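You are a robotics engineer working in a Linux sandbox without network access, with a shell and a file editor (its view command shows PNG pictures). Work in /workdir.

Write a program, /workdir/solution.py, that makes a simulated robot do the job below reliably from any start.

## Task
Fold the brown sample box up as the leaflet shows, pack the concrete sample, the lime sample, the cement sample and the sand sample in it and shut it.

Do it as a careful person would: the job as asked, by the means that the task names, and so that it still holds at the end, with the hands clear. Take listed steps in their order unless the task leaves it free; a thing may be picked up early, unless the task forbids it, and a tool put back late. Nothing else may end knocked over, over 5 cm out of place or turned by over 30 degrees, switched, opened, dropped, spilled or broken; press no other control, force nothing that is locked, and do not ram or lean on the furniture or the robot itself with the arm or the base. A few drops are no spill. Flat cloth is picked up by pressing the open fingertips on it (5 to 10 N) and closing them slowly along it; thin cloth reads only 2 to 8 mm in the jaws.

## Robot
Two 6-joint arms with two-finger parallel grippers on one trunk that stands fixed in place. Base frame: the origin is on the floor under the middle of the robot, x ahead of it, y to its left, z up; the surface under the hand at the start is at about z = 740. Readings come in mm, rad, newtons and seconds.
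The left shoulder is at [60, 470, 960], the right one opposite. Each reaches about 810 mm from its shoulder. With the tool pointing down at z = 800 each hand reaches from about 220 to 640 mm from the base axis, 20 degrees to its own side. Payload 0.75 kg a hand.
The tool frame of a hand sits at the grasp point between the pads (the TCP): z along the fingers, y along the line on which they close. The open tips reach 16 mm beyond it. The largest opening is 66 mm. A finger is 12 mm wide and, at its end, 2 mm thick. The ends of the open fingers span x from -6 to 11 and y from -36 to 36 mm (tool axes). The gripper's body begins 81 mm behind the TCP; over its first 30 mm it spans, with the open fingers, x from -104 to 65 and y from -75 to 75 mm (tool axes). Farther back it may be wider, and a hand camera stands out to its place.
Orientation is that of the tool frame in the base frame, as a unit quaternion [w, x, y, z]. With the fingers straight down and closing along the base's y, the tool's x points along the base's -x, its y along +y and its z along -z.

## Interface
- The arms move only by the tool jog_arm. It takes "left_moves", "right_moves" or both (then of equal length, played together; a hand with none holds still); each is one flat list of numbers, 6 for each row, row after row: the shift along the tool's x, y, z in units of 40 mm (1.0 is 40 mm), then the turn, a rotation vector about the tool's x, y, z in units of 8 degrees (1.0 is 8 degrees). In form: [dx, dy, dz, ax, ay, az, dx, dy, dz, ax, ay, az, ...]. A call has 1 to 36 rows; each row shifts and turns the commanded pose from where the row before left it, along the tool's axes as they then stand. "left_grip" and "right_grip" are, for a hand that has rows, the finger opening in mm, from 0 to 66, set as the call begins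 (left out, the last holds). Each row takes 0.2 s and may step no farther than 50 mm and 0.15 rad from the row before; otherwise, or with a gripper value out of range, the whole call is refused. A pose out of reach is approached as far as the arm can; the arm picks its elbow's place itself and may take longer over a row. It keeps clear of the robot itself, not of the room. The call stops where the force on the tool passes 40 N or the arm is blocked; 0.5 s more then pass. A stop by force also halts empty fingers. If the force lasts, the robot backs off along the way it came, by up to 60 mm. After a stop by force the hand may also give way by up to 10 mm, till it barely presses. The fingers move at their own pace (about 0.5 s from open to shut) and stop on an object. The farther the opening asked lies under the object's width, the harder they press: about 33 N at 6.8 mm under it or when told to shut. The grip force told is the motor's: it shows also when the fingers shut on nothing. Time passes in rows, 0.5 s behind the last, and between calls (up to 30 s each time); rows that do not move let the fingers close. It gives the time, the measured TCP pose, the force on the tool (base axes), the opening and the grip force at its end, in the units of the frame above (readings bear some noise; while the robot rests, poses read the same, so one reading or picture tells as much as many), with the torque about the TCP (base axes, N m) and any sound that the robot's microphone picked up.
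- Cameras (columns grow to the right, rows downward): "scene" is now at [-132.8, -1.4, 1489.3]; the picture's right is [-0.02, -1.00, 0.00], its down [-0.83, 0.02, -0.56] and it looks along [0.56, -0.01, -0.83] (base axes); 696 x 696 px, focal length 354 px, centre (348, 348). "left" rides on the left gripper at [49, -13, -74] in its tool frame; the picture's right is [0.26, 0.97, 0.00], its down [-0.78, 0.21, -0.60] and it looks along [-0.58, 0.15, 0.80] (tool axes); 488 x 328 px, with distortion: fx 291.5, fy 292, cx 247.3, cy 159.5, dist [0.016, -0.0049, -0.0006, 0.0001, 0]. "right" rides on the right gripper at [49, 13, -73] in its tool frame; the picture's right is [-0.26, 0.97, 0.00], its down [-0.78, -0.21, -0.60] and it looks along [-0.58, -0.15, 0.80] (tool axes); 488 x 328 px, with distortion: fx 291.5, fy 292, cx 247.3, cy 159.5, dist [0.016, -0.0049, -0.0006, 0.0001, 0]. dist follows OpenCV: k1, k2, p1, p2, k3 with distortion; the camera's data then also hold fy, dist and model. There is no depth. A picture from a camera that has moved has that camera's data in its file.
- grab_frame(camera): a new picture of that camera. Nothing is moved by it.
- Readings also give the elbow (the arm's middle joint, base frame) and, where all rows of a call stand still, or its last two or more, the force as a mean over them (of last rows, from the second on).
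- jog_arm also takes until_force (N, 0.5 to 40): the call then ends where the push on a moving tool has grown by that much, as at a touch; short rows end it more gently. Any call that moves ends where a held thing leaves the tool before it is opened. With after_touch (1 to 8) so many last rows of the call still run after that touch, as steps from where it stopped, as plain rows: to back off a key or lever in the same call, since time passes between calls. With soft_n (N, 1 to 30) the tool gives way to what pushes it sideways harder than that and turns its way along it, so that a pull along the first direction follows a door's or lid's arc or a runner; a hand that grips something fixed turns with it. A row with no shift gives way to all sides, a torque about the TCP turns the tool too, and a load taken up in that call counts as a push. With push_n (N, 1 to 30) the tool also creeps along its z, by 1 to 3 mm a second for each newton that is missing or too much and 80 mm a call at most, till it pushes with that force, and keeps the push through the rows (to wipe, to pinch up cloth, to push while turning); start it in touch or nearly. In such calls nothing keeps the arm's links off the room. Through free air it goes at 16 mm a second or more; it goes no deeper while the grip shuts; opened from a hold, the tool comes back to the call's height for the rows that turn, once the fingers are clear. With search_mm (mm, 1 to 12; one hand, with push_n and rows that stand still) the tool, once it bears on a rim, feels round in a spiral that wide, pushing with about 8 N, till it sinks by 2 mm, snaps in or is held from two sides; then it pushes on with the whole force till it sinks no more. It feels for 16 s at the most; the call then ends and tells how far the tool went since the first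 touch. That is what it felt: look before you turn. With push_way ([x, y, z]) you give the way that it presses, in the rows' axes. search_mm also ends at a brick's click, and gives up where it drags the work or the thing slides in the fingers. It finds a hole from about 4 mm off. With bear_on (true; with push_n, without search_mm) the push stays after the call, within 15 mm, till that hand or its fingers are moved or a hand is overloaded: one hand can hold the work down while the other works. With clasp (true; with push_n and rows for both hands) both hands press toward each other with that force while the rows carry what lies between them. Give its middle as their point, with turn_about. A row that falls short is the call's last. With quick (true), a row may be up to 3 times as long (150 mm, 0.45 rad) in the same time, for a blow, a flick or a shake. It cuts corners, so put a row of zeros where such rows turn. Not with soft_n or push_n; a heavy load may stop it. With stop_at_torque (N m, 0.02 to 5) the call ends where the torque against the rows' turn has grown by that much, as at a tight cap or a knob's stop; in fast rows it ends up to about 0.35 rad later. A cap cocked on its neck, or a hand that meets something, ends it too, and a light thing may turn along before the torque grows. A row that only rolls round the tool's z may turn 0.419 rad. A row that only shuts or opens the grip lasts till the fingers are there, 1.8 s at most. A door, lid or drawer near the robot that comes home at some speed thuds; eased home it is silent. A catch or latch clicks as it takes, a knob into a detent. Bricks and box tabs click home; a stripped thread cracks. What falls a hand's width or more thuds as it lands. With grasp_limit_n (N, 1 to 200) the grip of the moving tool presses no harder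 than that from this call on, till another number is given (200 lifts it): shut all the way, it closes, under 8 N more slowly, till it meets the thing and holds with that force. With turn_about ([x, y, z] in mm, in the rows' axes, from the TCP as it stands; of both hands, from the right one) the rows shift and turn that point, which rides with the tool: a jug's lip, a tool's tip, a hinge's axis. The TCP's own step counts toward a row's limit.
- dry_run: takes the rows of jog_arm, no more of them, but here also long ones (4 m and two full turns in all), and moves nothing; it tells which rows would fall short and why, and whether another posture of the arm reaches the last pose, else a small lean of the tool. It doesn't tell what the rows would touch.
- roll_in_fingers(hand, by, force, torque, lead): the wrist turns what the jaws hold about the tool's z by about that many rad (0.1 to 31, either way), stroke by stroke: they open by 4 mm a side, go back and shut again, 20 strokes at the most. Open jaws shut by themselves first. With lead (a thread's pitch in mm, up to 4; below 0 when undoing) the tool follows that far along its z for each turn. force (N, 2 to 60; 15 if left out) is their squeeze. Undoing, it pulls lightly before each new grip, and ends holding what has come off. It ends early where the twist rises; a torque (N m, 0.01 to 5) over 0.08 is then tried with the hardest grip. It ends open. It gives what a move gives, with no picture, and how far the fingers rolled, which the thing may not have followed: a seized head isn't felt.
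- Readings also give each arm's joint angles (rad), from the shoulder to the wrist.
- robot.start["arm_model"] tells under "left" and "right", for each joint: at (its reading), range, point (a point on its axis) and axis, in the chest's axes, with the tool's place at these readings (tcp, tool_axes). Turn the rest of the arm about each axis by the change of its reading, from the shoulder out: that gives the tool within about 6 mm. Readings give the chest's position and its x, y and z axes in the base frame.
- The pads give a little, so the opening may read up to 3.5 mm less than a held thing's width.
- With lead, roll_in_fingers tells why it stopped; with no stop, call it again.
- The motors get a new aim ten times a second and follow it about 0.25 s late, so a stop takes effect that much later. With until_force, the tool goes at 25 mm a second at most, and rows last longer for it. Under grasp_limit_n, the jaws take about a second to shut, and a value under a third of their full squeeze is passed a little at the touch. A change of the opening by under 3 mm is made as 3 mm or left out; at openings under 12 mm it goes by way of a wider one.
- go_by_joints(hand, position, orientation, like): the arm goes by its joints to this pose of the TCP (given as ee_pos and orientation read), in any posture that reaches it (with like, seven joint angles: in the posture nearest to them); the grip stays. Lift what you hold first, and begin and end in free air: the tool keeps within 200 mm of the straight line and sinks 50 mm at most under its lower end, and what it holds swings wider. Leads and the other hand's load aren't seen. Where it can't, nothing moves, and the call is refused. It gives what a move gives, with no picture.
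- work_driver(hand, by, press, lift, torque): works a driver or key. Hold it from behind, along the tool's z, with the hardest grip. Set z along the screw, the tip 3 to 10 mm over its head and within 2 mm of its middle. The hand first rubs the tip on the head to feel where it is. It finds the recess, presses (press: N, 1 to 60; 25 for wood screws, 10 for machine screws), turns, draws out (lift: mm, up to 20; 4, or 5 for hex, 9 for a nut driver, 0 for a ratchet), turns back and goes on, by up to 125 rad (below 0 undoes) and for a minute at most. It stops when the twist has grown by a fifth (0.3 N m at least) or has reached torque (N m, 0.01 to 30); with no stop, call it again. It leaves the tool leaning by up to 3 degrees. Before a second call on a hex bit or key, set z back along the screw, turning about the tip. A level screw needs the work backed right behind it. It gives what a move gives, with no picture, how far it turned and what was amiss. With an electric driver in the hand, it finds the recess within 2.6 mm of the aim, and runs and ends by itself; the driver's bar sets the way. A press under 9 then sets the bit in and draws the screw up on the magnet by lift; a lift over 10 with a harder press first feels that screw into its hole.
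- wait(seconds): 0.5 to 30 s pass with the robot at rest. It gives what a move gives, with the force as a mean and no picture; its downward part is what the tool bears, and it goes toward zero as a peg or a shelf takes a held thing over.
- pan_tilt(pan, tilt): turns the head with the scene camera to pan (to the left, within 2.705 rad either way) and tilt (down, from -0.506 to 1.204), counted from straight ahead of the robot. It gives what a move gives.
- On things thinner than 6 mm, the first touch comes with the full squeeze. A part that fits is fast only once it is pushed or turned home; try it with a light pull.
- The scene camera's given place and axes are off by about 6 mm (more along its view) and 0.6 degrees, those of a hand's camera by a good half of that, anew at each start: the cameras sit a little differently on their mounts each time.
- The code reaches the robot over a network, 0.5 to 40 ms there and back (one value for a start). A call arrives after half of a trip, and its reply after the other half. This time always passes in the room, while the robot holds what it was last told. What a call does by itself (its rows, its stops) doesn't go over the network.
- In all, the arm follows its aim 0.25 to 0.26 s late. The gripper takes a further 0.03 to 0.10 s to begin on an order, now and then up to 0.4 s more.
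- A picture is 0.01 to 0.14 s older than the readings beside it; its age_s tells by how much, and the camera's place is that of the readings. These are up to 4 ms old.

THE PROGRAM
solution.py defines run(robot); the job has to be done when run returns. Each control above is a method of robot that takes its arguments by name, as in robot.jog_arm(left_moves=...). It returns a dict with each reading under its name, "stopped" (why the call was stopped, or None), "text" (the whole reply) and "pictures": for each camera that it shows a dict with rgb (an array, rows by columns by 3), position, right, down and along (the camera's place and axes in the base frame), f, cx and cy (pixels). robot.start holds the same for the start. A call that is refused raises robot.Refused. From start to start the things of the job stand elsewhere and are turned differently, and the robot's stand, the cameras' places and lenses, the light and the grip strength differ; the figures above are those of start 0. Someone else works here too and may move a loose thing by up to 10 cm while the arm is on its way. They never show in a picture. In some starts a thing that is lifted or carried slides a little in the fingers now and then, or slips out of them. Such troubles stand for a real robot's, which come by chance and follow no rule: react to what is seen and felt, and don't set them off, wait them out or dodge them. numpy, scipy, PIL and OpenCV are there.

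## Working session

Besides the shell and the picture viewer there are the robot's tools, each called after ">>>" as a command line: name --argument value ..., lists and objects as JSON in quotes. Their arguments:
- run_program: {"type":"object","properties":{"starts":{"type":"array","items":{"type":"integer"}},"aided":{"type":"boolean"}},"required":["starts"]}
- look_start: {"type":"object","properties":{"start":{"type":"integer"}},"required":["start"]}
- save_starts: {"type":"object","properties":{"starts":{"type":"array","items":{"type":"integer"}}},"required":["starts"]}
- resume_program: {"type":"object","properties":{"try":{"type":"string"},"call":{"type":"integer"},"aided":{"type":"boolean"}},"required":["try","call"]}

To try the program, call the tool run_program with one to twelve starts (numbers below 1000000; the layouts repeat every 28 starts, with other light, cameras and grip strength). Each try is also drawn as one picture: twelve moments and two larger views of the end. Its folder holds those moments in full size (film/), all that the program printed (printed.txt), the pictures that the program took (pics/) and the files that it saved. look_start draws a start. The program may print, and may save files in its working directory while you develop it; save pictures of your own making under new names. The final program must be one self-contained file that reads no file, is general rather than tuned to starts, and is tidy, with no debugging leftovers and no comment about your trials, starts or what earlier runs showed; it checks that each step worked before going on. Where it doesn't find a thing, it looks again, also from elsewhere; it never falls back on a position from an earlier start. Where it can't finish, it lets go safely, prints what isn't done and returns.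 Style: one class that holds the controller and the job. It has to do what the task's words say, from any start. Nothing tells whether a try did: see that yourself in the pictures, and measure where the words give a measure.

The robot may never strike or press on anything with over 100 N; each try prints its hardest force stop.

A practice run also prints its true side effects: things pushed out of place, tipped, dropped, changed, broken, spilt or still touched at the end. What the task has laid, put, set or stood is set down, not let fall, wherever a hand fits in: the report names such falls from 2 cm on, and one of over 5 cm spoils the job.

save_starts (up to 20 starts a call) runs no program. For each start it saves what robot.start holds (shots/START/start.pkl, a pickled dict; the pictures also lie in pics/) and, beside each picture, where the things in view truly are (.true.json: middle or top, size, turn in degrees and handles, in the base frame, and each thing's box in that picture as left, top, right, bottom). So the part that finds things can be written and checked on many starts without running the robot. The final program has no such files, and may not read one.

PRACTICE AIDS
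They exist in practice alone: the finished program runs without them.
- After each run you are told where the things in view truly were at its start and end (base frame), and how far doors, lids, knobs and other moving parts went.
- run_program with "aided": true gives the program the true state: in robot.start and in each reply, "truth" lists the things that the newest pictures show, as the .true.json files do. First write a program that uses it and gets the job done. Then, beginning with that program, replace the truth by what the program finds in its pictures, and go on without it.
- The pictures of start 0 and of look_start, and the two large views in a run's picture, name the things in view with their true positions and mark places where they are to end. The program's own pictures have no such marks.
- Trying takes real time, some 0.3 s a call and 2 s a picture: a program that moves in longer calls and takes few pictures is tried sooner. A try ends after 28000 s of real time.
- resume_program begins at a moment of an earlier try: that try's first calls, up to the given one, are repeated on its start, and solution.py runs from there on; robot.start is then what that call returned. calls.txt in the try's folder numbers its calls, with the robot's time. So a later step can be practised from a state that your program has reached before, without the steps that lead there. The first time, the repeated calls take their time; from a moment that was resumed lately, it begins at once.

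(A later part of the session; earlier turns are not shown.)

```bash
cd /workdir && ls && ls src runs | tail -60 && cat dev.py job.py mk.py lg.sh
```

```text
allmock.sh
dev.py
fit0.py
job.py
job_lid.py
last.sh
lg.sh
lib0.py
lib1.py
lib2.py
mk.py
mock.py
mont.py
pics
runs
shots
solution.py
src
start0
tmp
runs:
003_start0
004_start0
005_start0
006_start0
007_start0
007_start17
007_start21
008_start0
009_start0
010_start0
011_start0
012_start0
013_start0
014_start0
015_start0
016_start0
017_start0
018_start0
019_start0
020_start0
021_start0
022_start0
023_start0
024_start0
025_start0
026_start0
027_start0
028_start0
029_start0
030_start0
030_start17
030_start21
030_start5
031_start0
031_start1
031_start17
031_start5
032_start0
032_start17
033_start0
033_start17
034_start17

src:
a_head.py
b_ctrl.py
c_sight.py
d_find.py
e_tools.py
f_carry.py
g_fold.py
x_run.py


# ======================================================== dev harness
import pickle, traceback, time
np.set_printoptions(precision=1, suppress=True, linewidth=220)
LOG = []
def log(*a):
    LOG.append(' '.join(str(x) for x in a)); open('log.txt', 'w').write('\n'.join(LOG) + '\n')
def short(n): return n.replace('brown sample box', '').strip()
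ABBR = {'left side': 'S-', 'right side': 'S+', 'left back ear': 'BE-', 'right back ear': 'BE+', 'left front ear': 'FE-', 'right front ear': 'FE+',
        'front wall': 'fw', 'wall top': 'wt', 'inner wall': 'iw', 'back wall': 'bw', 'lid': 'lid', 'left lid wing': 'W-', 'right lid wing': 'W+', 'lid flap': 'fl'}
class Dev(BoxPacker):
    split = ()
    def __init__(s, robot):
        s.calls = 0; s.stage = 0; s.T = {}; s.seen = {}; s.shown = {}; s.quiet = False; s.tag = ''
        class Cnt:
            def __getattr__(_, k):
                f = getattr(robot, k)
                if not callable(f): return f
                def g(**kw): s.calls += 1; return f(**kw)
                return g
        super().__init__(Cnt())
        if 'STATE' in globals(): s.__dict__.update(pickle.loads(STATE))
        s.states = {}; s.pics = []; s.note(robot.start)
    def note(s, r):
        super().note(r); s.seen = {short(t['name']): t for t in r.get('truth', [])}; s.T.update(s.seen)
    def state(s):
        o = ''
        if '' in s.T:
            t = s.T['']; b = (*t['centre'][:2], t['yaw'], t['tilt'])
            if s.shown.get('b') is None or np.abs(np.array(b) - s.shown['b']).max() > .6: o += f"box({b[0]:.0f},{b[1]:.0f},{b[2]:.1f},t{b[3]:.0f}) "; s.shown['b'] = np.array(b)
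        for n, t in s.seen.items():
            if 'now' in t and abs(t['now'] - s.shown.get(n, 0)) > .9: o += f"{ABBR[n]}={t['now']:.0f} "; s.shown[n] = t['now']
        return o + ' '.join(l for l in s.reading['text'].split('\n') if 'heard' in l) + (s.reading['stopped'] or '')
    def show(s, hands):
        o = f"[{s.reading['clock']:.0f}] {s.tag} "; B = s.box_axes(); I = lambda v: '(' + ','.join(f'{x:.0f}' for x in np.round(v) + 0) + ')'
        for h in hands:
            p, R = s.true_pose(h); a = s.aimed[h]; at = p + R @ a[2]
            o += f"{h[0]}{I(B.T @ (at - s.at(0, 0, 0)))}e{I(B.T @ (at - a[0]))}"
            if s.reading[h + '_width'] < 64: o += f"w{s.reading[h + '_width']:.0f}"
            if a[3].any(): o += f"F{I(B.T @ s.reading[h + '_contact_force'])}"
            o += ' '
        log(o + s.state()); s.tag = ''
    def move(s, paths, *a, **k):
        import sys
        s.tag = s.tag or f'{sys._getframe(1).f_code.co_name}'
        n = max(len(p) if isinstance(p, list) else 1 for p in paths.values())
        if s.tag in s.split and n > 1:
            t = s.tag
            for i in range(n): s.tag = t; s.move({h: p[min(i, len(p) - 1)] if isinstance(p, list) else p for h, p in paths.items()}, *a, **k)
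            return
        try: super().move(paths, *a, **k)
        finally:
            if not s.quiet and (s.tag not in ('travel', 'settle', 'come_down') or s.reading['stopped']): s.show(paths)
            elif not s.quiet and (t := s.state()): log(s.tag, t)
            s.tag = ''
    def wait(s, t):
        super().wait(t)
        if not s.quiet and t > 1: log(f'wait{t}', s.state())
    def view_of(s, c, p):
        v = super().view_of(c, p); s.pics.append((c, p, {k: x for k, x in s.reading.items() if k not in ('pictures', 'text')}, s.calls, s.box.copy(), dict(s.folds), dict(s.T))); return v
    def track(s, views, free=(), **k):
        r = super().track(views, free, **k)
        if not s.quiet: log('track', [v['camera'] for v in views], f'{r:.2f}', s.box, ' '.join(f'{n}={s.folds[n]:.0f}' for n in free), s.state())
        return r
    def recover(s):
        log('RECOVER', traceback.format_exc().strip().split('\n')[-1]); super().recover()
    def go(s, steps):
        try:
            for i, f in enumerate(steps + [None]):
                if i < s.stage: continue
                s.stage = i
                s.states[i] = (s.calls, pickle.dumps({k: v for k, v in s.__dict__.items() if k not in ('robot', 'reading', 'states', 'pics')}))
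                log(f'=== stage {i} after call {s.calls}')
                if f: s.attempt(f) if getattr(s, 'retry', 0) else f()
        except Exception: log(traceback.format_exc(limit=-3)[-500:])
        finally: pickle.dump(s.states, open('states.pkl', 'wb')); pickle.dump(s.pics, open('pics.pkl', 'wb'))
def run(robot):
    s=Dev(robot); s.split=('raise_panel',)
    def cal():
        s.quiet=True; s.calibrate(); s.quiet=False; log('shares',min(s.shares),s.box,s.state(),s.table_edge,s.leaflet)
    n=lambda:s.near_side()
    s.go([cal,s.bring_box,lambda:(s.fold_side(n()),setattr(s,"split",())),lambda:s.fold_side(-n()),lambda:s.fold_ears(s.front_hand),lambda:s.fold_ears(s.lid_hand),
          lambda:(setattr(s,'split',('loosen_front','curl_front')),s.fold_front()),lambda:s.fold_wing(n()),lambda:s.fold_wing(-n()),s.fold_flap,s.pack])
import sys,pickle,glob
src=''.join(open(f).read() for f in sorted(glob.glob('src/[a-y]_*.py')))+open('dev.py').read()
if len(sys.argv)>2:
    S=pickle.load(open(f'runs/{sys.argv[1]}/states.pkl','rb')); c,b=S[int(sys.argv[2])]; src+=f'STATE={b!r}\n'; print('resume at call',c)
open('solution.py','w').write(src+open('job.py').read()); compile(open('solution.py').read(),'s','exec')
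#!/bin/bash
# lg.sh [n] [start]: last n lines of the newest log (of that start)
cd /workdir; cat ${D:-$(ls -d runs/*_start${2:-*} | tail -1)}/log.txt | sed 's/  */ /g' | tail -n ${1:-100}
```

```bash
cd /workdir && cat src/a_head.py src/b_ctrl.py
```

```text
"""Fold the brown sample box as its leaflet shows, pack the four samples in it and shut it.

Lengths are in mm and forces in N; angles of the job are in degrees, those of the joints in rad.
The box frame has its origin on the table under the middle of the box's floor: v points to the
lid, u along the front wall and z up.
"""
import cv2
import numpy as np
from scipy import ndimage
from scipy.optimize import least_squares
from scipy.spatial.transform import Rotation

U, V, UP = np.eye(3)
ZERO = np.zeros(3)
TABLE = 740.0

# The arms: geometry, and how the soft joints answer to a load.
HANDS = ('left', 'right')
SIDE = {'left': 1, 'right': -1}
SHOULDER = {'left': np.array([60., 470., 960.]), 'right': np.array([60., -470., 960.])}
UPPER_ARM, FOREARM, WRIST_TO_TCP = np.array([59.55, 0., 300.]), 300.0, 199.8
JOINT_LOW = np.array([-3.054, -1.815, 0.035, -3.054, -1.833, -3.054])
JOINT_HIGH = np.array([3.054, 1.222, 3.107, 3.054, 2.199, 3.054])
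JOINT_STIFFNESS = np.array([43, 265, 227, 10.4, 37, 10.4])
JOINT_LAG = np.array([1.5, 11.5, 8, 4, 5, 4]) * 1e-3
JOINT_SAG = np.array([0, -2, 0, 0, -1.5, 0]) * 1e-3
REACH = 585.0
PLATFORM_EDGE, PLATFORM_TOP = 175.0, 833.0
TIP = np.array([2.5, 0., 16.])
OPEN = 66.0

# How far the readings may be off: six joint zeros, the arm's foot, a camera's place and turn.
ARM_SPREAD = np.array([.015, .008, .008, .045, .025, .045, 4, 4, 2])
CAMERA_SPREAD = {'left': np.array([2.5, 2.5, 3, .007, .007, .007]),
                 'right': np.array([2.5, 2.5, 3, .007, .007, .007]),
                 'scene': np.array([6, 6, 10, .011, .011, .011])}

CARD = 2.9


def blank_panels():
    """The blank's panels: name -> (parent, point on the hinge, way out from it, convex outlines)."""
    def band(near, far, half_near, half_far):
        return [(-half_near, near), (half_near, near), (half_far, far), (-half_far, far)]

    tabs = [[(s * 35, -162.7), (s * 70, -162.7), (s * 69, -165), (s * 36, -165)] for s in (1, -1)]
    panels = {
        'floor': (None, (0, 0), (0, 1), [band(-71.6, 71.7, 92, 92)]),
        'front wall': ('floor', (0, -71.6), (0, -1), [band(-71.6, -114.5, 92.5, 92.5)]),
        'wall top': ('front wall', (0, -114.5), (0, -1), [band(-114.5, -121.2, 89.5, 89.5)]),
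        'inner wall': ('wall top', (0, -121.2), (0, -1), [band(-121.2, -162.7, 89.5, 87), *tabs]),
        'back wall': ('floor', (0, 71.7), (0, 1), [band(71.7, 114.8, 92.3, 92.3)]),
        'lid': ('back wall', (0, 114.8), (0, 1), [band(114.8, 247.8, 87.5, 87.5)]),
        'flap': ('lid', (0, 247.8), (0, 1), [band(247.8, 282, 82.5, 71.7)])}
    for s in (1, -1):
        for name, parent, hinge, way, outline in (
                ('side', 'floor', (91.5, 0), (1, 0),
                 [(91.5, -68.2), (135.5, -68.2), (135.5, 68.2), (91.5, 68.2)]),
                ('back ear', ('side', s), (0, 68.2), (0, 1),
                 [(95.3, 68.2), (134, 68.2), (134, 100), (124, 117.3), (95.3, 117.3)]),
                ('front ear', ('side', s), (0, -68.2), (0, -1),
                 [(95.3, -68.2), (134.5, -68.2), (134.5, -104), (123, -124), (95.3, -124)]),
                ('wing', 'lid', (87, 0), (1, 0),
                 [(87, 239), (123.5, 227.3), (123.5, 157.7), (113, 139), (98, 124), (87, 120.7)])):
            mirror = np.array([s, 1])
            panels[name, s] = (parent, hinge * mirror, way * mirror, [outline * mirror])
    return panels


def slab_faces(outline):
    """Outward normals and offsets of the faces of a piece of card with this convex outline."""
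    corners = np.array(outline, float)
    edges = np.roll(corners, -1, 0) - corners
    normals = np.c_[edges[:, 1], -edges[:, 0]] / np.hypot(*edges.T)[:, None]
    normals *= np.sign(((corners - corners.mean(0)) * normals).sum(1))[:, None]
    return (np.vstack([np.c_[normals, np.zeros(len(corners))], UP, -UP]),
            np.r_[(corners * normals).sum(1), CARD, 0])


def rim_points(outlines):
    """Points along the upper and lower edges of a panel, and the way of the edge at each."""
    rows = []
    for outline in outlines:
        corners = np.array(outline, float)
        for a, b in zip(corners, np.roll(corners, -1, 0)):
            length = np.linalg.norm(b - a)
            for t in np.linspace(3, length - 3, int(length // 5)) if length > 9 else []:
                rows += [[*(a + (b - a) * t / length), z, *(b - a) / length, 0] for z in (0, CARD)]
    return np.array(rows)


PANELS = blank_panels()
PANEL_NAMES = list(PANELS)
SLABS = [(i, *slab_faces(o)) for i, panel in enumerate(PANELS.values()) for o in panel[3]]
RIM = np.vstack([rim_points(panel[3]) for panel in PANELS.values()])
RIM_PANEL = np.concatenate([[i] * len(rim_points(p[3])) for i, p in enumerate(PANELS.values())])


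def unit(vector):
    return np.asarray(vector, float) / np.linalg.norm(vector)


def spin(vector):
    """The rotation matrix of a rotation vector."""
    return cv2.Rodrigues(np.array(vector, float))[0]


def turn(axis, degrees):
    return spin(unit(axis) * np.radians(degrees))


def turn_between(start, end):
    """The rotation vector, in the start's axes, that leads from one orientation to another."""
    return Rotation.from_matrix(start.T @ end).as_rotvec()


def cos_sin(degrees):
    return np.array([np.cos(np.radians(degrees)), np.sin(np.radians(degrees))])


def wrap(degrees):
    return (degrees + 180) % 360 - 180


def leaning(towards, lean, outwards=None, tilt=0):
    """Tool axes that point down with the camera on the side of `towards`; the hand's top leans
    that way by `lean` and then towards `outwards`, along which the fingers close, by `tilt`."""
    axes = turn(np.cross(UP, towards), lean) @ np.column_stack([towards, np.cross(towards, UP), -UP])
    return turn(np.cross(UP, outwards), tilt) @ axes if tilt else axes


def arm_links(hand, q):
    """The TCP's place and axes at these joint angles, and each joint's point and axis."""
    shoulder = SHOULDER[hand]
    waist = spin(UP * q[0])
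    elbow = shoulder + waist @ spin(V * q[1]) @ UPPER_ARM
    forearm = waist @ spin(V * (q[1] + q[2]))
    wrist = elbow + forearm[:, 2] * FOREARM
    rolled = forearm @ spin(UP * q[3])
    axes = rolled @ spin(V * q[4]) @ spin(UP * q[5])
    points = np.array([shoulder, shoulder, elbow, wrist, wrist, wrist])
    joint_axes = np.array([UP, waist[:, 1], waist[:, 1], forearm[:, 2], rolled[:, 1], axes[:, 2]])
    return wrist + axes[:, 2] * WRIST_TO_TCP, axes, points, joint_axes


def arm_joints(hand, tcp, axes):
    """The joint angles for a pose of the TCP, or None if it is out of reach."""
    wrist = tcp - WRIST_TO_TCP * axes[:, 2] - SHOULDER[hand]
    upper, crank = np.linalg.norm(UPPER_ARM), np.arctan2(UPPER_ARM[0], UPPER_ARM[2])
    cosine = (wrist @ wrist - upper ** 2 - FOREARM ** 2) / (2 * upper * FOREARM)
    if abs(cosine) > 1:
        return None
    bend = np.arccos(cosine)
    waist = np.arctan2(wrist[1], wrist[0])
    pitch = (np.arctan2(np.hypot(*wrist[:2]), wrist[2]) - crank
             - np.arctan2(FOREARM * np.sin(bend), upper + FOREARM * cosine))
    m = (spin(UP * waist) @ spin(V * (pitch + bend + crank))).T @ axes
    return np.array([waist, pitch, bend + crank, np.arctan2(m[1, 2], m[0, 2]),
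                     np.arccos(np.clip(m[2, 2], -1, 1)), np.arctan2(m[2, 1], -m[2, 0])])


def panel_frames(pose, folds):
    """For a box at pose (x, y, yaw) with these fold angles: each panel's turn and shift, which
    lead from the flat blank's coordinates to the base frame."""
    frames = {None: (turn(UP, pose[2]), np.array([pose[0], pose[1], TABLE]))}
    for name, (parent, hinge, way, _) in PANELS.items():
        axes, origin = frames[parent]
        if folds.get(name):
            fold, point = turn([way[1], -way[0], 0], folds[name]), np.array([*hinge, CARD / 2])
            axes, origin = axes @ fold, origin + axes @ (point - fold @ point)
        frames[name] = axes, origin
    return tuple(np.array([frames[name][k] for name in PANELS]) for k in (0, 1))


def on_panels(frames, panels, points):
    """Where points of the flat blank, each on its panel, lie in the base frame."""
    return np.einsum('nij,nj->ni', frames[0][panels], points) + frames[1][panels]


def project(view, points):
    """The pixels at which a view shows these points; far outside for those behind it."""
    seen = (points - view['eye']) @ view['axes']
    return seen[..., :2] / np.maximum(seen[..., 2:], 1) * view['focal'] + view['centre']


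def rays(view, pixels):
    flat = (pixels - view['centre']) / view['focal']
    return np.concatenate([flat, np.ones_like(flat[..., :1])], -1) @ view['axes'].T


def on_level(view, pixels, height):
    """The points at this height over the table that a view shows at these pixels."""
    ways = rays(view, np.asarray(pixels, float))
    return view['eye'] + ways * (TABLE + height - view['eye'][2]) / np.minimum(ways[..., 2:], -1e-6)


def shows_card(view, frames, pixels):
    """Whether the box, folded as the frames say, covers each of these pixels."""
    ways, covered = rays(view, pixels), np.zeros(len(pixels), bool)
    for panel, normals, offsets in SLABS:
        normals = normals @ frames[0][panel].T
        room = offsets - normals @ (view['eye'] - frames[1][panel])
        rate = normals @ ways.T + 1e-12
        depth = room[:, None] / rate
        covered |= np.where(rate < 0, depth, 0).max(0) < np.where(rate > 0, depth, np.inf).min(0)
    return covered


def sample(image, pixels):
    """An image's values at these pixels; NaN outside of it."""
    grid = np.clip(pixels, -9, 9999).astype(np.float32).reshape(-1, pixels.shape[-2], 2)
    values = cv2.remap(image, grid, None, cv2.INTER_LINEAR, borderMode=cv2.BORDER_CONSTANT,
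                       borderValue=(np.nan,) * 3)
    return values.reshape(pixels.shape[:-1] + image.shape[2:])


def table_grid(xs, ys, height=0):
    x, y = np.meshgrid(xs, ys, indexing='ij')
    return np.stack([x, y, np.full(x.shape, TABLE + height)], -1)


LEAFLET_SLOPE = 0.5

JAR_RADIUS, JAR_HEIGHT = 23.5, 32.0
BLOCK = np.array([70., 40., 28.])
CONCRETE = 'concrete sample'
# The jars are told apart by their lids: how much of each lid's colour a pixel has.
LID_COLOURS = {
    'lime sample': lambda red, green, blue: np.log(red / green) / .65 - .25,
    'cement sample': lambda red, green, blue: np.log(green / np.maximum(red, blue)) / .35,
    'sand sample': lambda red, green, blue: np.log(np.minimum(green, red) / blue) / .5 - .45}
SAMPLES = (CONCRETE, *LID_COLOURS)
def corner_cloud(low, high):
    """Points over the surface of a block."""
    ticks = [np.linspace(a, b, int(np.ceil((b - a) / 12)) + 1) for a, b in zip(low, high)]
    grid = np.stack(np.meshgrid(*ticks, indexing='ij'), -1).reshape(-1, 3)
    return grid[((grid == low) | (grid == high)).any(1)]


# The gripper's rail, wrist, camera and spare mount, in tool axes.
HAND_BODY = {hand: np.vstack([corner_cloud(*block) for block in (
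    ((-22, -75, -111), (28, 75, -81)), ((-25, -32, -200), (25, 32, -111)),
    ((28, -13 * s - 18, -111), (66, -13 * s + 18, -68)), ((-108, -23, -140), (-25, 23, -92)))])
    for hand, s in SIDE.items()}


def finger_cloud(width):
    """Points on the tapering fingers at this opening, in tool axes."""
    back = np.arange(0, 98, 8.)
    swell = np.minimum(back, 73) * .34
    return np.vstack([np.c_[2.5 + x * (5.5 + swell), y * (width / 2 + (2 + swell) * outer), 16 - back]
                      for x in (-1, 0, 1) for y in (-1, 1) for outer in (0, 1)])


class BoxPacker:
    """The controller of the two arms, the sight, and the job."""

    def __init__(self, robot):
        self.robot = robot
        self.reading = robot.start
        self.clicks = 0
        self.arm_error = {hand: np.zeros(9) for hand in HANDS}
        self.camera_error = {camera: np.zeros(6) for camera in CAMERA_SPREAD}
        self.table_colour = {}
        self.mount = {}
        self.commanded, self.aimed, self.joints, self.lag, self.trim = {}, {}, {}, {}, {}
        for hand in HANDS:
            tcp, axes = self.read_pose(hand)
            picture = robot.start['pictures'][hand]
            self.mount[hand] = (axes.T @ (picture['position'] - tcp), axes.T @ self.axes_of(picture))
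            self.take_command(hand, tcp, axes)
        self.box = np.zeros(3)
        self.folds = {}
        self.front_hand, self.lid_hand = HANDS
        self.holding_down = self.in_hand = None
        self.samples = {}
        self.leaflet = None
        self.table_edge = 0.0

    # ---------------------------------------------------------------- the arms

    def read_pose(self, hand):
        w, x, y, z = self.reading[hand + '_orientation']
        return np.array(self.reading[hand + '_ee_pos'], float), Rotation.from_quat([x, y, z, w]).as_matrix()

    def read_joints(self, hand):
        angles, s = self.reading[hand + '_joint angles'], -SIDE[hand]
        return np.array([s * angles[0], angles[1], angles[3], s * angles[4], angles[5], s * angles[6]])

    def true_pose(self, hand, q=None, error=None):
        """Where the TCP truly is at these readings of the joints."""
        error = self.arm_error[hand] if error is None else error
        tcp, axes = arm_links(hand, (self.read_joints(hand) if q is None else q) + error[:6])[:2]
        return tcp + error[6:], axes

    def take_command(self, hand, tcp, axes):
        """Note the pose that the robot now holds as its command for this hand."""
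        self.commanded[hand] = tcp, axes
        self.joints[hand] = self.read_joints(hand)
        self.aimed[hand] = (*self.true_pose(hand), ZERO, ZERO)
        self.lag[hand], self.trim[hand] = np.zeros(6), np.zeros(6)

    def joints_for(self, hand, aim):
        """The readings at which the hand meets an aim: (point, tool axes, that point in the tool
        frame, force to exert there). None if the arm cannot get there."""
        point, axes, offset, _ = aim
        q = arm_joints(hand, point - axes @ offset - self.arm_error[hand][6:], axes)
        if q is None:
            return None
        q = q - self.arm_error[hand][:6]
        return q if (q > JOINT_LOW).all() and (q < JOINT_HIGH).all() else None

    def stretch(self, hand, aim):
        """How far the wrist is from the shoulder at an aim."""
        point, axes, offset, _ = aim
        wrist = point - axes @ (offset + UP * WRIST_TO_TCP)
        return np.linalg.norm(wrist - self.arm_error[hand][6:] - SHOULDER[hand])

    def command_for(self, hand, aim):
        """The pose to command so that the soft joints come to rest at the aim, with its force."""
        q = self.joints_for(hand, aim)
        if q is None:
            raise RuntimeError(f'the {hand} hand cannot reach {aim[0].round()}')
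        q = q + self.trim[hand]
        self.lag[hand] = np.clip(self.lag[hand] + 4 * (q - self.joints[hand]), -JOINT_LAG, JOINT_LAG)
        self.joints[hand] = q
        tcp, axes, points, joint_axes = arm_links(hand, q)
        torque = np.cross(joint_axes, tcp + axes @ aim[2] - points) @ aim[3] / 1000
        q = q + torque / JOINT_STIFFNESS + self.lag[hand] + JOINT_SAG
        return arm_links(hand, np.clip(q, JOINT_LOW + .005, JOINT_HIGH - .005))[:2]

    def note(self, reply):
        self.reading = {**self.reading, **reply}
        self.clicks += sum(line.count('click') for line in reply['text'].split('\n') if 'heard' in line)

    def move(self, paths, grip=None, step=30, rows=1, force_step=3, **options):
        """Lead each hand through its aims, all in step, by at most `step` mm a row."""
        paths = {hand: path if isinstance(path, list) else [path] for hand, path in paths.items()}
        poses = {hand: [] for hand in paths}
        for leg in range(max(map(len, paths.values()))):
            count, legs = rows, {}
            for hand, path in paths.items():
                point, axes, offset, force = aim = path[min(leg, len(path) - 1)]
                point0, axes0, offset0, force0 = self.aimed[hand]
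                point0, twist = point0 + axes0 @ (offset - offset0), turn_between(axes0, axes)
                legs[hand] = point0, point - point0, axes0, twist, offset, force0, force - force0
                self.aimed[hand] = aim
                count = max(count, np.linalg.norm(point - point0) / step, np.linalg.norm(twist) / .14,
                            np.linalg.norm(force - force0) / force_step)
            for t in np.linspace(0, 1, int(np.ceil(count - 1e-6)) + 1)[1:]:
                for hand, (point, shift, axes, twist, offset, force, rise) in legs.items():
                    poses[hand].append(self.command_for(
                        hand, (point + shift * t, axes @ spin(twist * t), offset, force + rise * t)))
        options.update({hand + '_grip': float(width) for hand, width in (grip or {}).items()})
        self.jog(poses, options)

    def jog(self, poses, options):
        """Command these poses, one a row."""
        rows = {hand: [] for hand in poses}
        for goals in zip(*poses.values()):
            legs = {hand: (tcp - self.commanded[hand][0], turn_between(self.commanded[hand][1], axes))
                    for hand, (tcp, axes) in zip(poses, goals)}
            count = 1 + int(max(max(np.linalg.norm(shift) / 49, np.linalg.norm(twist) / .148)
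                                for shift, twist in legs.values()))
            for (hand, (shift, twist)), goal in zip(legs.items(), goals):
                for i in range(count):
                    axes = self.commanded[hand][1] @ spin(twist * i / count)
                    rows[hand].append(np.r_[axes.T @ shift / 40, np.degrees(twist) / 8] / count)
                self.commanded[hand] = goal
        for first in range(0, max(map(len, rows.values())), 36):
            moves = {hand + '_moves': np.ravel(rows[hand][first:first + 36]).tolist() for hand in rows}
            self.note(self.robot.jog_arm(**moves, **options))
            if self.reading['stopped']:
                for hand in poses:
                    self.take_command(hand, *self.read_pose(hand))
                raise RuntimeError(self.reading['stopped'])

    def settle(self, *hands):
        """In free air: take out what the readings still differ from the aim."""
        for _ in range(2):
            for hand in hands:
                miss = self.joints_for(hand, self.aimed[hand]) - self.read_joints(hand)
                self.trim[hand] = self.trim[hand] + .8 * miss * (abs(miss) > .0012)
            self.move({hand: self.aimed[hand] for hand in hands})

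    def wait(self, seconds):
        self.note(self.robot.wait(seconds=seconds))

    @staticmethod
    def above(aim, height=110):
        """An aim lifted to this height if it is lower, and without its force."""
        point, axes, offset, _ = aim
        return np.array([*point[:2], max(point[2], TABLE + height)]), axes, offset, ZERO

    def way_between(self, hand, start, end):
        """Aims along which the joints turn evenly from one aim to another, with no dip between."""
        ends = [self.joints_for(hand, aim) for aim in (start, end)]
        if ends[0] is None or ends[1] is None:
            raise RuntimeError(f'the {hand} hand cannot reach {end[0].round()}')
        way, low, change = [], (start[0] + start[1] @ (end[2] - start[2]))[2], abs(ends[1] - ends[0])
        count = max(change.max() / .12, np.linalg.norm(turn_between(start[1], end[1])) / .11, change[:3].max() / .07)
        for t in np.linspace(0, 1, int(count) + 2)[1:]:
            tcp, axes = self.true_pose(hand, ends[0] + (ends[1] - ends[0]) * t)
            way.append(self.above((tcp + axes @ end[2], axes, end[2], ZERO), low + (end[0][2] - low) * t - TABLE))
        return way

    def travel(self, aims, grip=None, height=110, step=45):
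        """Lift the hands to this height and take them over their aims."""
        paths = {}
        for hand, aim in aims.items():
            self.trim[hand] = np.zeros(6)
            start = self.above(self.aimed[hand], height)
            paths[hand] = [start] + self.way_between(hand, start, self.above(aim, height))
        self.move(paths, grip, step)

    def park(self, *hands):
        """Take the hands to their own sides, out of the scene camera's way."""
        rests = {hand: (np.array([310., SIDE[hand] * 500, 975.]), leaning(-U, 0), TIP, ZERO) for hand in hands}
        rests = {hand: aim for hand, aim in rests.items() if np.linalg.norm(aim[0] - self.aimed[hand][0]) > 40}
        if rests:
            self.travel(rests)

    def clearance(self, hand, aim, width=OPEN):
        """The room that the hand has at an aim from the table, the platform and the leaflet."""
        point, axes, offset, _ = aim
        body = point + (HAND_BODY[hand] - offset) @ axes.T
        cloud = np.vstack([body, point + (finger_cloud(width) - offset) @ axes.T])
        platform = np.hypot(np.maximum(cloud[:, 0] - PLATFORM_EDGE, 0),
                            np.maximum(cloud[:, 2] - PLATFORM_TOP, 0))
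        return min(body[:, 2].min() - TABLE + 15, platform.min(), self.leaflet_gap(cloud).min())

    def leaflet_gap(self, points):
        """How far points are in front of the leaflet or beside it."""
        middle, along, half = self.leaflet
        away = points - middle
        ahead = away @ np.cross(UP, along) + LEAFLET_SLOPE * away[:, 2]
        beside = np.maximum(abs(away @ along) - half, 0)
        return np.hypot(np.maximum(ahead, 0), beside)
```

```bash
cd /workdir && cat src/c_sight.py src/d_find.py
```

```text
    # ---------------------------------------------------------------- sight

    @staticmethod
    def axes_of(picture):
        axes = np.column_stack([picture['right'], picture['down'], picture['along']])
        return Rotation.from_matrix(axes).as_matrix()

    def look(self, camera):
        reply = self.robot.grab_frame(camera=camera)
        self.note(reply)
        return self.view_of(camera, reply['pictures'][camera])

    def view_of(self, camera, picture):
        """A picture made ready for measuring: undistorted, its colours set against the table's."""
        focal = np.array([picture['f'], picture.get('fy', picture['f'])])
        centre = np.array([picture['cx'], picture['cy']])
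        rgb = np.asarray(picture['rgb'], np.float32)
        if 'dist' in picture:
            matrix = np.array([[focal[0], 0, centre[0]], [0, focal[1], centre[1]], [0, 0, 1]])
            rgb = cv2.undistort(rgb, matrix, np.array(picture['dist'], float))
        view = {'camera': camera, 'focal': focal, 'centre': centre,
                'q': self.read_joints(camera) if camera in HANDS else None,
                'told': (np.array(picture['position'], float), self.axes_of(picture))}
        view = self.placed(view)
        if camera not in self.table_colour:
            grid = table_grid(np.arange(330, 530, 6), np.arange(-480, 480, 6))
            colours = sample(cv2.blur(rgb, (3, 3)), project(view, grid)).reshape(-1, 3)
            colours = colours[colours[:, 1] > .72 * np.nanpercentile(colours[:, 1], 80)]
            hue = colours[:, 0] / colours[:, 2]
            self.table_colour[camera] = np.median(colours[hue < np.percentile(hue, 5) * 1.15], 0)
        view['rgb'] = rgb = cv2.GaussianBlur(rgb, (0, 0), .7) / self.table_colour[camera]
        red, green, blue = cv2.split(cv2.blur(rgb, (3, 3)) + .01)
        other = ((green < .66) & (red < 1.2 * blue)) | (red > 1.45 * green) | (green > 1.6 * blue)
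        other = cv2.dilate(other.astype(np.uint8), np.ones((3, 3) if camera == 'scene' else (7, 7)))
        view['card'] = np.where(other, np.nan, (rgb[..., 0] - rgb[..., 2]) / .35).astype(np.float32)
        return view

    def placed(self, view, arm_error=None, camera_error=None):
        """The view with its camera where it truly is."""
        camera = view['camera']
        error = self.camera_error[camera] if camera_error is None else camera_error
        eye, axes = view['told']
        if camera in HANDS:
            read_tcp, read_axes = arm_links(camera, view['q'])[:2]
            tcp, true_axes = self.true_pose(camera, view['q'], arm_error)
            change = true_axes @ read_axes.T
            eye, axes = tcp + change @ (eye - read_tcp), change @ axes
        return {**view, 'eye': eye + axes @ error[:3], 'axes': axes @ spin(error[3:])}

    @staticmethod
    def match_outline(view, frames, radius):
        """Pair points of the box's silhouette with the card's edge, sought `radius` pixels to either
        side. Gives the points' places in RIM, the edge's pixels, its normals, and how many were sought."""
        points = on_panels(frames, RIM_PANEL, RIM[:, :3])
        pixels = project(view, points)
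        index = np.flatnonzero(np.isfinite(sample(view['card'], pixels)))
        if len(index) == 0:
            return index, np.zeros((0, 2)), np.zeros((0, 2)), 0
        ahead = on_panels(frames, RIM_PANEL[index], RIM[index, :3] + RIM[index, 3:])
        pixels = pixels[index]
        normals = (project(view, ahead) - pixels) @ np.array([[0, 1], [-1, 0]])
        normals /= np.linalg.norm(normals, axis=1)[:, None] + 1e-9
        broad = np.maximum(2.5, 4 * view['focal'][0] / np.linalg.norm(points[index] - view['eye'], axis=1))
        sides = [shows_card(view, frames, pixels + normals * np.reshape(reach, (-1, 1)))
                 for reach in (-broad, -.05, .05, broad)]
        edge = (sides[0] == sides[1]) & (sides[1] != sides[2]) & (sides[2] == sides[3])
        if not edge.any():
            return index[:0], np.zeros((0, 2)), np.zeros((0, 2)), 0
        index, pixels = index[edge], pixels[edge]
        normals = normals[edge] * np.where(sides[1][edge], 1, -1)[:, None]
        steps = np.arange(-radius - 2.5, radius + 2.6, .5)
        profile = sample(view['card'], pixels[:, None] + normals[:, None] * steps[:, None])
        drop = profile[:, :-10] + profile[:, 2:-8] - profile[:, 8:-2] - profile[:, 10:]
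        steps, sought = steps[5:-5], np.isfinite(drop[:, drop.shape[1] // 2]).sum()
        best = np.nan_to_num(drop * (1 - .3 * abs(steps) / radius)).argmax(1)
        window = np.clip(best[:, None] + np.arange(11), 0, profile.shape[1] - 1)
        cut = np.take_along_axis(profile, window, 1)
        inside, outside = cut[:, :2].mean(1), cut[:, -2:].mean(1)
        found = (inside - outside > .35) & (outside < .5) & np.isfinite(cut).all(1)
        share = (cut[found] - outside[found, None]) / (inside - outside)[found, None]
        shift = steps[best[found]] + .5 * (np.clip(share, 0, 1)[:, 1:-1].sum(1) - 4.5)
        return index[found], pixels[found] + normals[found] * shift[:, None], normals[found], sought

    def fit(self, model, start, mean, spread, radii):
        """Fit the numbers x so that the box's silhouette lies on the card's edges. model(x) gives
        pairs of a view and panel frames. Returns x, its spread, and each view's share of edges met."""
        def misses(x):
            return [((project(view, on_panels(frames, RIM_PANEL[index], RIM[index, :3])) - pixels)
                     * normals).sum(1) for (view, frames), (index, pixels, normals, _) in zip(model(x), matches)]

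        def residuals(scaled):
            miss = np.concatenate(misses(mean + scaled * spread))
            soft = max(.7, radius / 6)
            return np.r_[np.sign(miss) * np.sqrt(np.log1p((miss / soft) ** 2)) * .5, scaled]

        x = np.array(start, float)
        for radius in radii:
            matches = [self.match_outline(view, frames, radius * (.4 if view['camera'] == 'scene' else 1) + 1)
                       for view, frames in model(x)]
            result = least_squares(residuals, (x - mean) / spread, max_nfev=6, ftol=1e-3)
            x = mean + result.x * spread
        doubt = spread * np.sqrt(np.diag(np.linalg.inv(result.jac.T @ result.jac)))
        return x, doubt, [(abs(miss) < 1.5).sum() / max(match[3], 30) for miss, match in zip(misses(x), matches)]

    def track(self, views, free=(), shift=4., radii=(12, 6, 3)):
        """Update the box's pose, and the angles of the folds named in `free`, from these views.
        Returns the share of the silhouette that the best of the views confirms."""
        def model(x):
            frames = panel_frames(x[:3], {**self.folds, **dict(zip(free, x[3:]))})
            return [(view, frames) for view in views]

        start = np.r_[self.box, [self.folds.get(name, 0) for name in free]]
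        x, _, shares = self.fit(model, start, start, np.r_[shift, shift, shift / 2, [10] * len(free)], radii)
        self.box = x[:3]
        self.folds.update(zip(free, x[3:]))
        return max(shares)

    def find_blank(self, view):
        """Seek the flat blank all over the table. Returns how well it was found."""
        cell = 4.
        xs, ys = np.arange(40, 880, cell), np.arange(-660, 660, cell)
        card = np.nan_to_num(np.clip(sample(view['card'], project(view, table_grid(xs, ys))), 0, 1) - .5)
        ticks = np.arange(-64, 65) * cell
        flat = np.zeros((len(ticks),) * 2, np.float32)
        for panel in PANELS.values():
            for outline in panel[3]:
                corners = (np.array(outline) - [0, 60])[:, ::-1] / cell + 64
                cv2.fillConvexPoly(flat, np.round(corners * 16).astype(np.int32), 1, shift=4)
        pattern = 2 * flat - cv2.dilate(flat, np.ones((15, 15)))
        found = []
        for yaw in range(0, 360, 4):
            turned = cv2.warpAffine(pattern, cv2.getRotationMatrix2D((64, 64), yaw, 1), flat.shape)
            _, score, _, (j, i) = cv2.minMaxLoc(cv2.matchTemplate(card, turned, cv2.TM_CCORR))
            found.append((score, *(np.array([xs[i + 64], ys[j + 64]]) - 60 * cos_sin(yaw + 90)), yaw))
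        first = max(found)
        second = max(f for f in found if abs(wrap(f[3] - first[3])) > 90)
        self.folds, tried = {}, []
        for _, x, y, yaw in (first, second):
            self.box = np.array([x, y, wrap(yaw)], float)
            tried.append((self.track([view], shift=15, radii=(15, 8, 4, 3)), tuple(self.box)))
        share, box = max(tried)
        self.box = np.array(box)
        return share

    def find_surroundings(self, view):
        """The table's near edge, and the line on which the leaflet stands."""
        xs, ys = np.arange(170, 950, 3.), np.arange(-560, 560, 4.)
        colours = np.nan_to_num(sample(view['rgb'], project(view, table_grid(xs, ys))))
        light = colours.min(2)
        rise = np.median(light[3:] - light[:-3], 1)
        self.table_edge = xs[np.flatnonzero((abs(rise) > .05) & (xs[3:] < 380)).max(initial=0)]
        white = (light > 1.15) & (xs > 450)[:, None]
        labels, count = ndimage.label(white)
        sheet = labels == 1 + np.argmax(np.bincount(labels.ravel(), minlength=2)[1:])
        columns = np.flatnonzero(sheet.any(0))
        if len(columns) < 50:
            raise RuntimeError('the leaflet is not in view')
        foot = np.c_[xs[sheet.argmax(0)[columns]], ys[columns]]
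        lines = [(a, unit(b - a)) for a in foot[::4] for b in foot[::4] if b[1] > a[1] + 120]
        foot = max((foot[abs((foot - a) @ [way[1], -way[0]]) < 7] for a, way in lines), key=len)
        slope, offset = np.polyfit(foot[:, 1], foot[:, 0], 1)
        ends = np.array([[slope * y + offset, y, TABLE] for y in foot[[0, -1], 1]])
        self.leaflet = ends.mean(0), unit(ends[1] - ends[0]), np.linalg.norm(ends[1] - ends[0]) / 2 + 10

    def find_sample(self, view, name, near=None, span=130, floor=0.):
        """Seek a sample all over the table, or near a place. Gives (x, y, yaw), or None."""
        cell = 3. if near is None else 1.5
        xs, ys = ((np.arange(170, 800, cell), np.arange(-660, 660, cell)) if near is None else
                  [c + np.arange(-span - 50, span + 50, cell) for c in near[:2]])
        grid = table_grid(xs, ys, floor + (BLOCK[2] if name == CONCRETE else JAR_HEIGHT - 5))
        colours = sample(view['rgb'], project(view, grid)) + .01
        half = int(48 / cell)
        x, y = np.mgrid[-half:half + 1, -half:half + 1] * cell
        if name == CONCRETE:
            light = cv2.morphologyEx(np.nan_to_num(colours.min(2), nan=1), cv2.MORPH_CLOSE,
                                     np.ones((int(9 / cell) | 1,) * 2))
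            feature = np.clip(light, .93, 1.2) * 4
            sight = unit(grid[len(xs) // 2, len(ys) // 2, :2] - view['eye'][:2])
            patterns = {yaw: self.block_pattern(x, y, yaw, sight) for yaw in range(0, 180, 4)}
        else:
            feature = np.nan_to_num(np.clip(LID_COLOURS[name](*cv2.split(colours)), 0, 1))
            rim = np.hypot(x, y) - JAR_RADIUS
            inside, outside = (rim < 0) & (rim > -14), (rim >= 0) & (rim < 9)
            patterns = {0: inside / inside.sum() - outside / outside.sum()}
        free = self.leaflet_gap(table_grid(xs, ys).reshape(-1, 3)).reshape(feature.shape) > 25
        free &= (xs > self.table_edge)[:, None]
        found = []
        for yaw, pattern in patterns.items():
            scores = cv2.matchTemplate(feature.astype(np.float32), pattern.astype(np.float32), cv2.TM_CCORR)
            _, score, _, (j, i) = cv2.minMaxLoc(scores * free[half:-half, half:-half])
            found.append((score, xs[i + half], ys[j + half], yaw))
        self.score = max(found)[0]
        return np.array(max(found)[1:]) if max(found)[0] > (.15 if name == CONCRETE else .35) else None

    @staticmethod
    def block_pattern(x, y, yaw, sight):
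        """Weights that answer to the rim of the block's top; edges with a side face under them count less."""
        ways = np.array([cos_sin(yaw + 90 * k) for k in range(4)])
        beyond = np.stack([x, y], -1) @ ways.T - BLOCK[[0, 1, 0, 1]] / 2
        rim, weight = beyond.max(2), (1 + .5 * ways @ sight)[beyond.argmax(2)]
        inside, outside = weight * ((rim < 0) & (rim > -8)), weight * ((rim >= 0) & (rim < 7))
        return inside / inside.sum() - outside / outside.sum()

    def viewing_aim(self, hand, target, bearing, elevation, distance, roll=0):
        """The aim at which the hand's camera looks at a target from this bearing and elevation."""
        back = np.r_[cos_sin(bearing) * cos_sin(elevation)[0], cos_sin(elevation)[1]]
        right = unit(np.cross(UP, back))
        camera = turn(back, roll) @ np.column_stack([right, np.cross(-back, right), -back]) @ turn(U, -9)
        axes = camera @ self.mount[hand][1].T
        return target + back * distance + axes @ (TIP - self.mount[hand][0]), axes, TIP, ZERO

    def bearing(self, hand, point):
        """The direction, in degrees, from a point to the hand's shoulder."""
        return np.degrees(np.arctan2(*(SHOULDER[hand] - point)[1::-1]))

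    def survey_aims(self, hand, count=8):
        """Aims from which the hand sees the blank, as unlike each other as can be."""
        aims = []
        for v, bearing, elevation, distance, roll in np.ndindex(2, 5, 4, 3, 3):
            target = self.at(0, 150 * v - 20, 0)
            aim = self.viewing_aim(hand, target, self.bearing(hand, target) + 25 * (bearing - 2),
                                   28 + 14 * elevation, 230 + 55 * distance, 35 * (roll - 1))
            q = self.joints_for(hand, aim)
            if (q is not None and q[4] > .4 and abs(q[3]) < 1.2 and abs(q[5]) < 2.4
                    and 85 < aim[0][2] - TABLE < 200 and self.stretch(hand, aim) < REACH
                    and self.clearance(hand, aim) > 60):
                aims.append((q, aim))
        if len(aims) < count:
            raise RuntimeError(f'the {hand} hand has no view of the blank')
        joints, chosen = np.array([q for q, _ in aims]), [0]
        while len(chosen) < count:
            chosen.append(np.linalg.norm(joints[:, None] - joints[chosen], axis=2).min(1).argmax())
        route, q = [], self.joints[hand]
        while chosen:
            nearest = min(chosen, key=lambda i: abs(joints[i] - q).max())
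            chosen.remove(nearest)
            route.append(aims[nearest][1])
            q = joints[nearest]
        return route

    def calibrate(self):
        """Find how far the readings of the arms and cameras are off, from views of the flat blank."""
        self.park(*HANDS)
        self.note(self.robot.pan_tilt(pan=0., tilt=.95))
        scenes, views = [], []
        for hand in HANDS:
            for _ in range(3):
                scene = self.see_blank()
                before, seen = self.box.copy(), []
                self.find_surroundings(scene)
                for aim in self.survey_aims(hand):
                    self.travel({hand: aim}, {hand: OPEN}, height=80)
                    self.wait(.5)
                    seen.append(self.look(hand))
                self.park(hand)
                self.see_blank()
                if np.linalg.norm(self.box - before) < 2:
                    break
            scenes.append(before)
            views.append([scene] + seen)
        self.adjust(scenes, views)
        self.find_surroundings(self.look('scene'))
        self.front_hand, self.lid_hand = HANDS[::self.near_side()]

    def adjust(self, boxes, views):
        """Fit the errors of both arms and all cameras, and the blank's pose, to both hands' views."""
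        def model(x):
            arms, cameras = dict(zip(HANDS, x[6:24].reshape(2, 9))), dict(zip(CAMERA_SPREAD, x[24:].reshape(3, 6)))
            frames = [panel_frames(pose, {}) for pose in x[:6].reshape(2, 3)]
            return [(self.placed(view, arms.get(view['camera']), cameras[view['camera']]), frame)
                    for frame, series in zip(frames, views) for view in series]

        spread = np.r_[[30, 30, 5] * 2, ARM_SPREAD, ARM_SPREAD, np.ravel(list(CAMERA_SPREAD.values()))]
        mean = np.r_[np.ravel(boxes), np.zeros(36)]
        x, self.doubt, shares = self.fit(model, mean, mean, spread, (60, 45, 30, 20, 12, 6, 3, 3))
        self.shares = shares
        if min(np.median(part) for part in np.array_split(shares, 2)) < .6:
            raise RuntimeError('the views of the blank do not agree')
        self.box = x[3:6]
        self.arm_error = dict(zip(HANDS, x[6:24].reshape(2, 9)))
        self.camera_error = dict(zip(CAMERA_SPREAD, x[24:].reshape(3, 6)))
        for hand in HANDS:
            self.aimed[hand] = (*self.true_pose(hand), ZERO, ZERO)

    def see_blank(self):
        for _ in range(3):
            view = self.look('scene')
            if self.find_blank(view) > .45:
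                return view
        raise RuntimeError('the flat box is not in view')

    def box_axes(self):
        return turn(UP, self.box[2])

    def at(self, u, v, z):
        """A point of the box frame in the base frame."""
        return np.array([self.box[0], self.box[1], TABLE]) + self.box_axes() @ [u, v, z]
```

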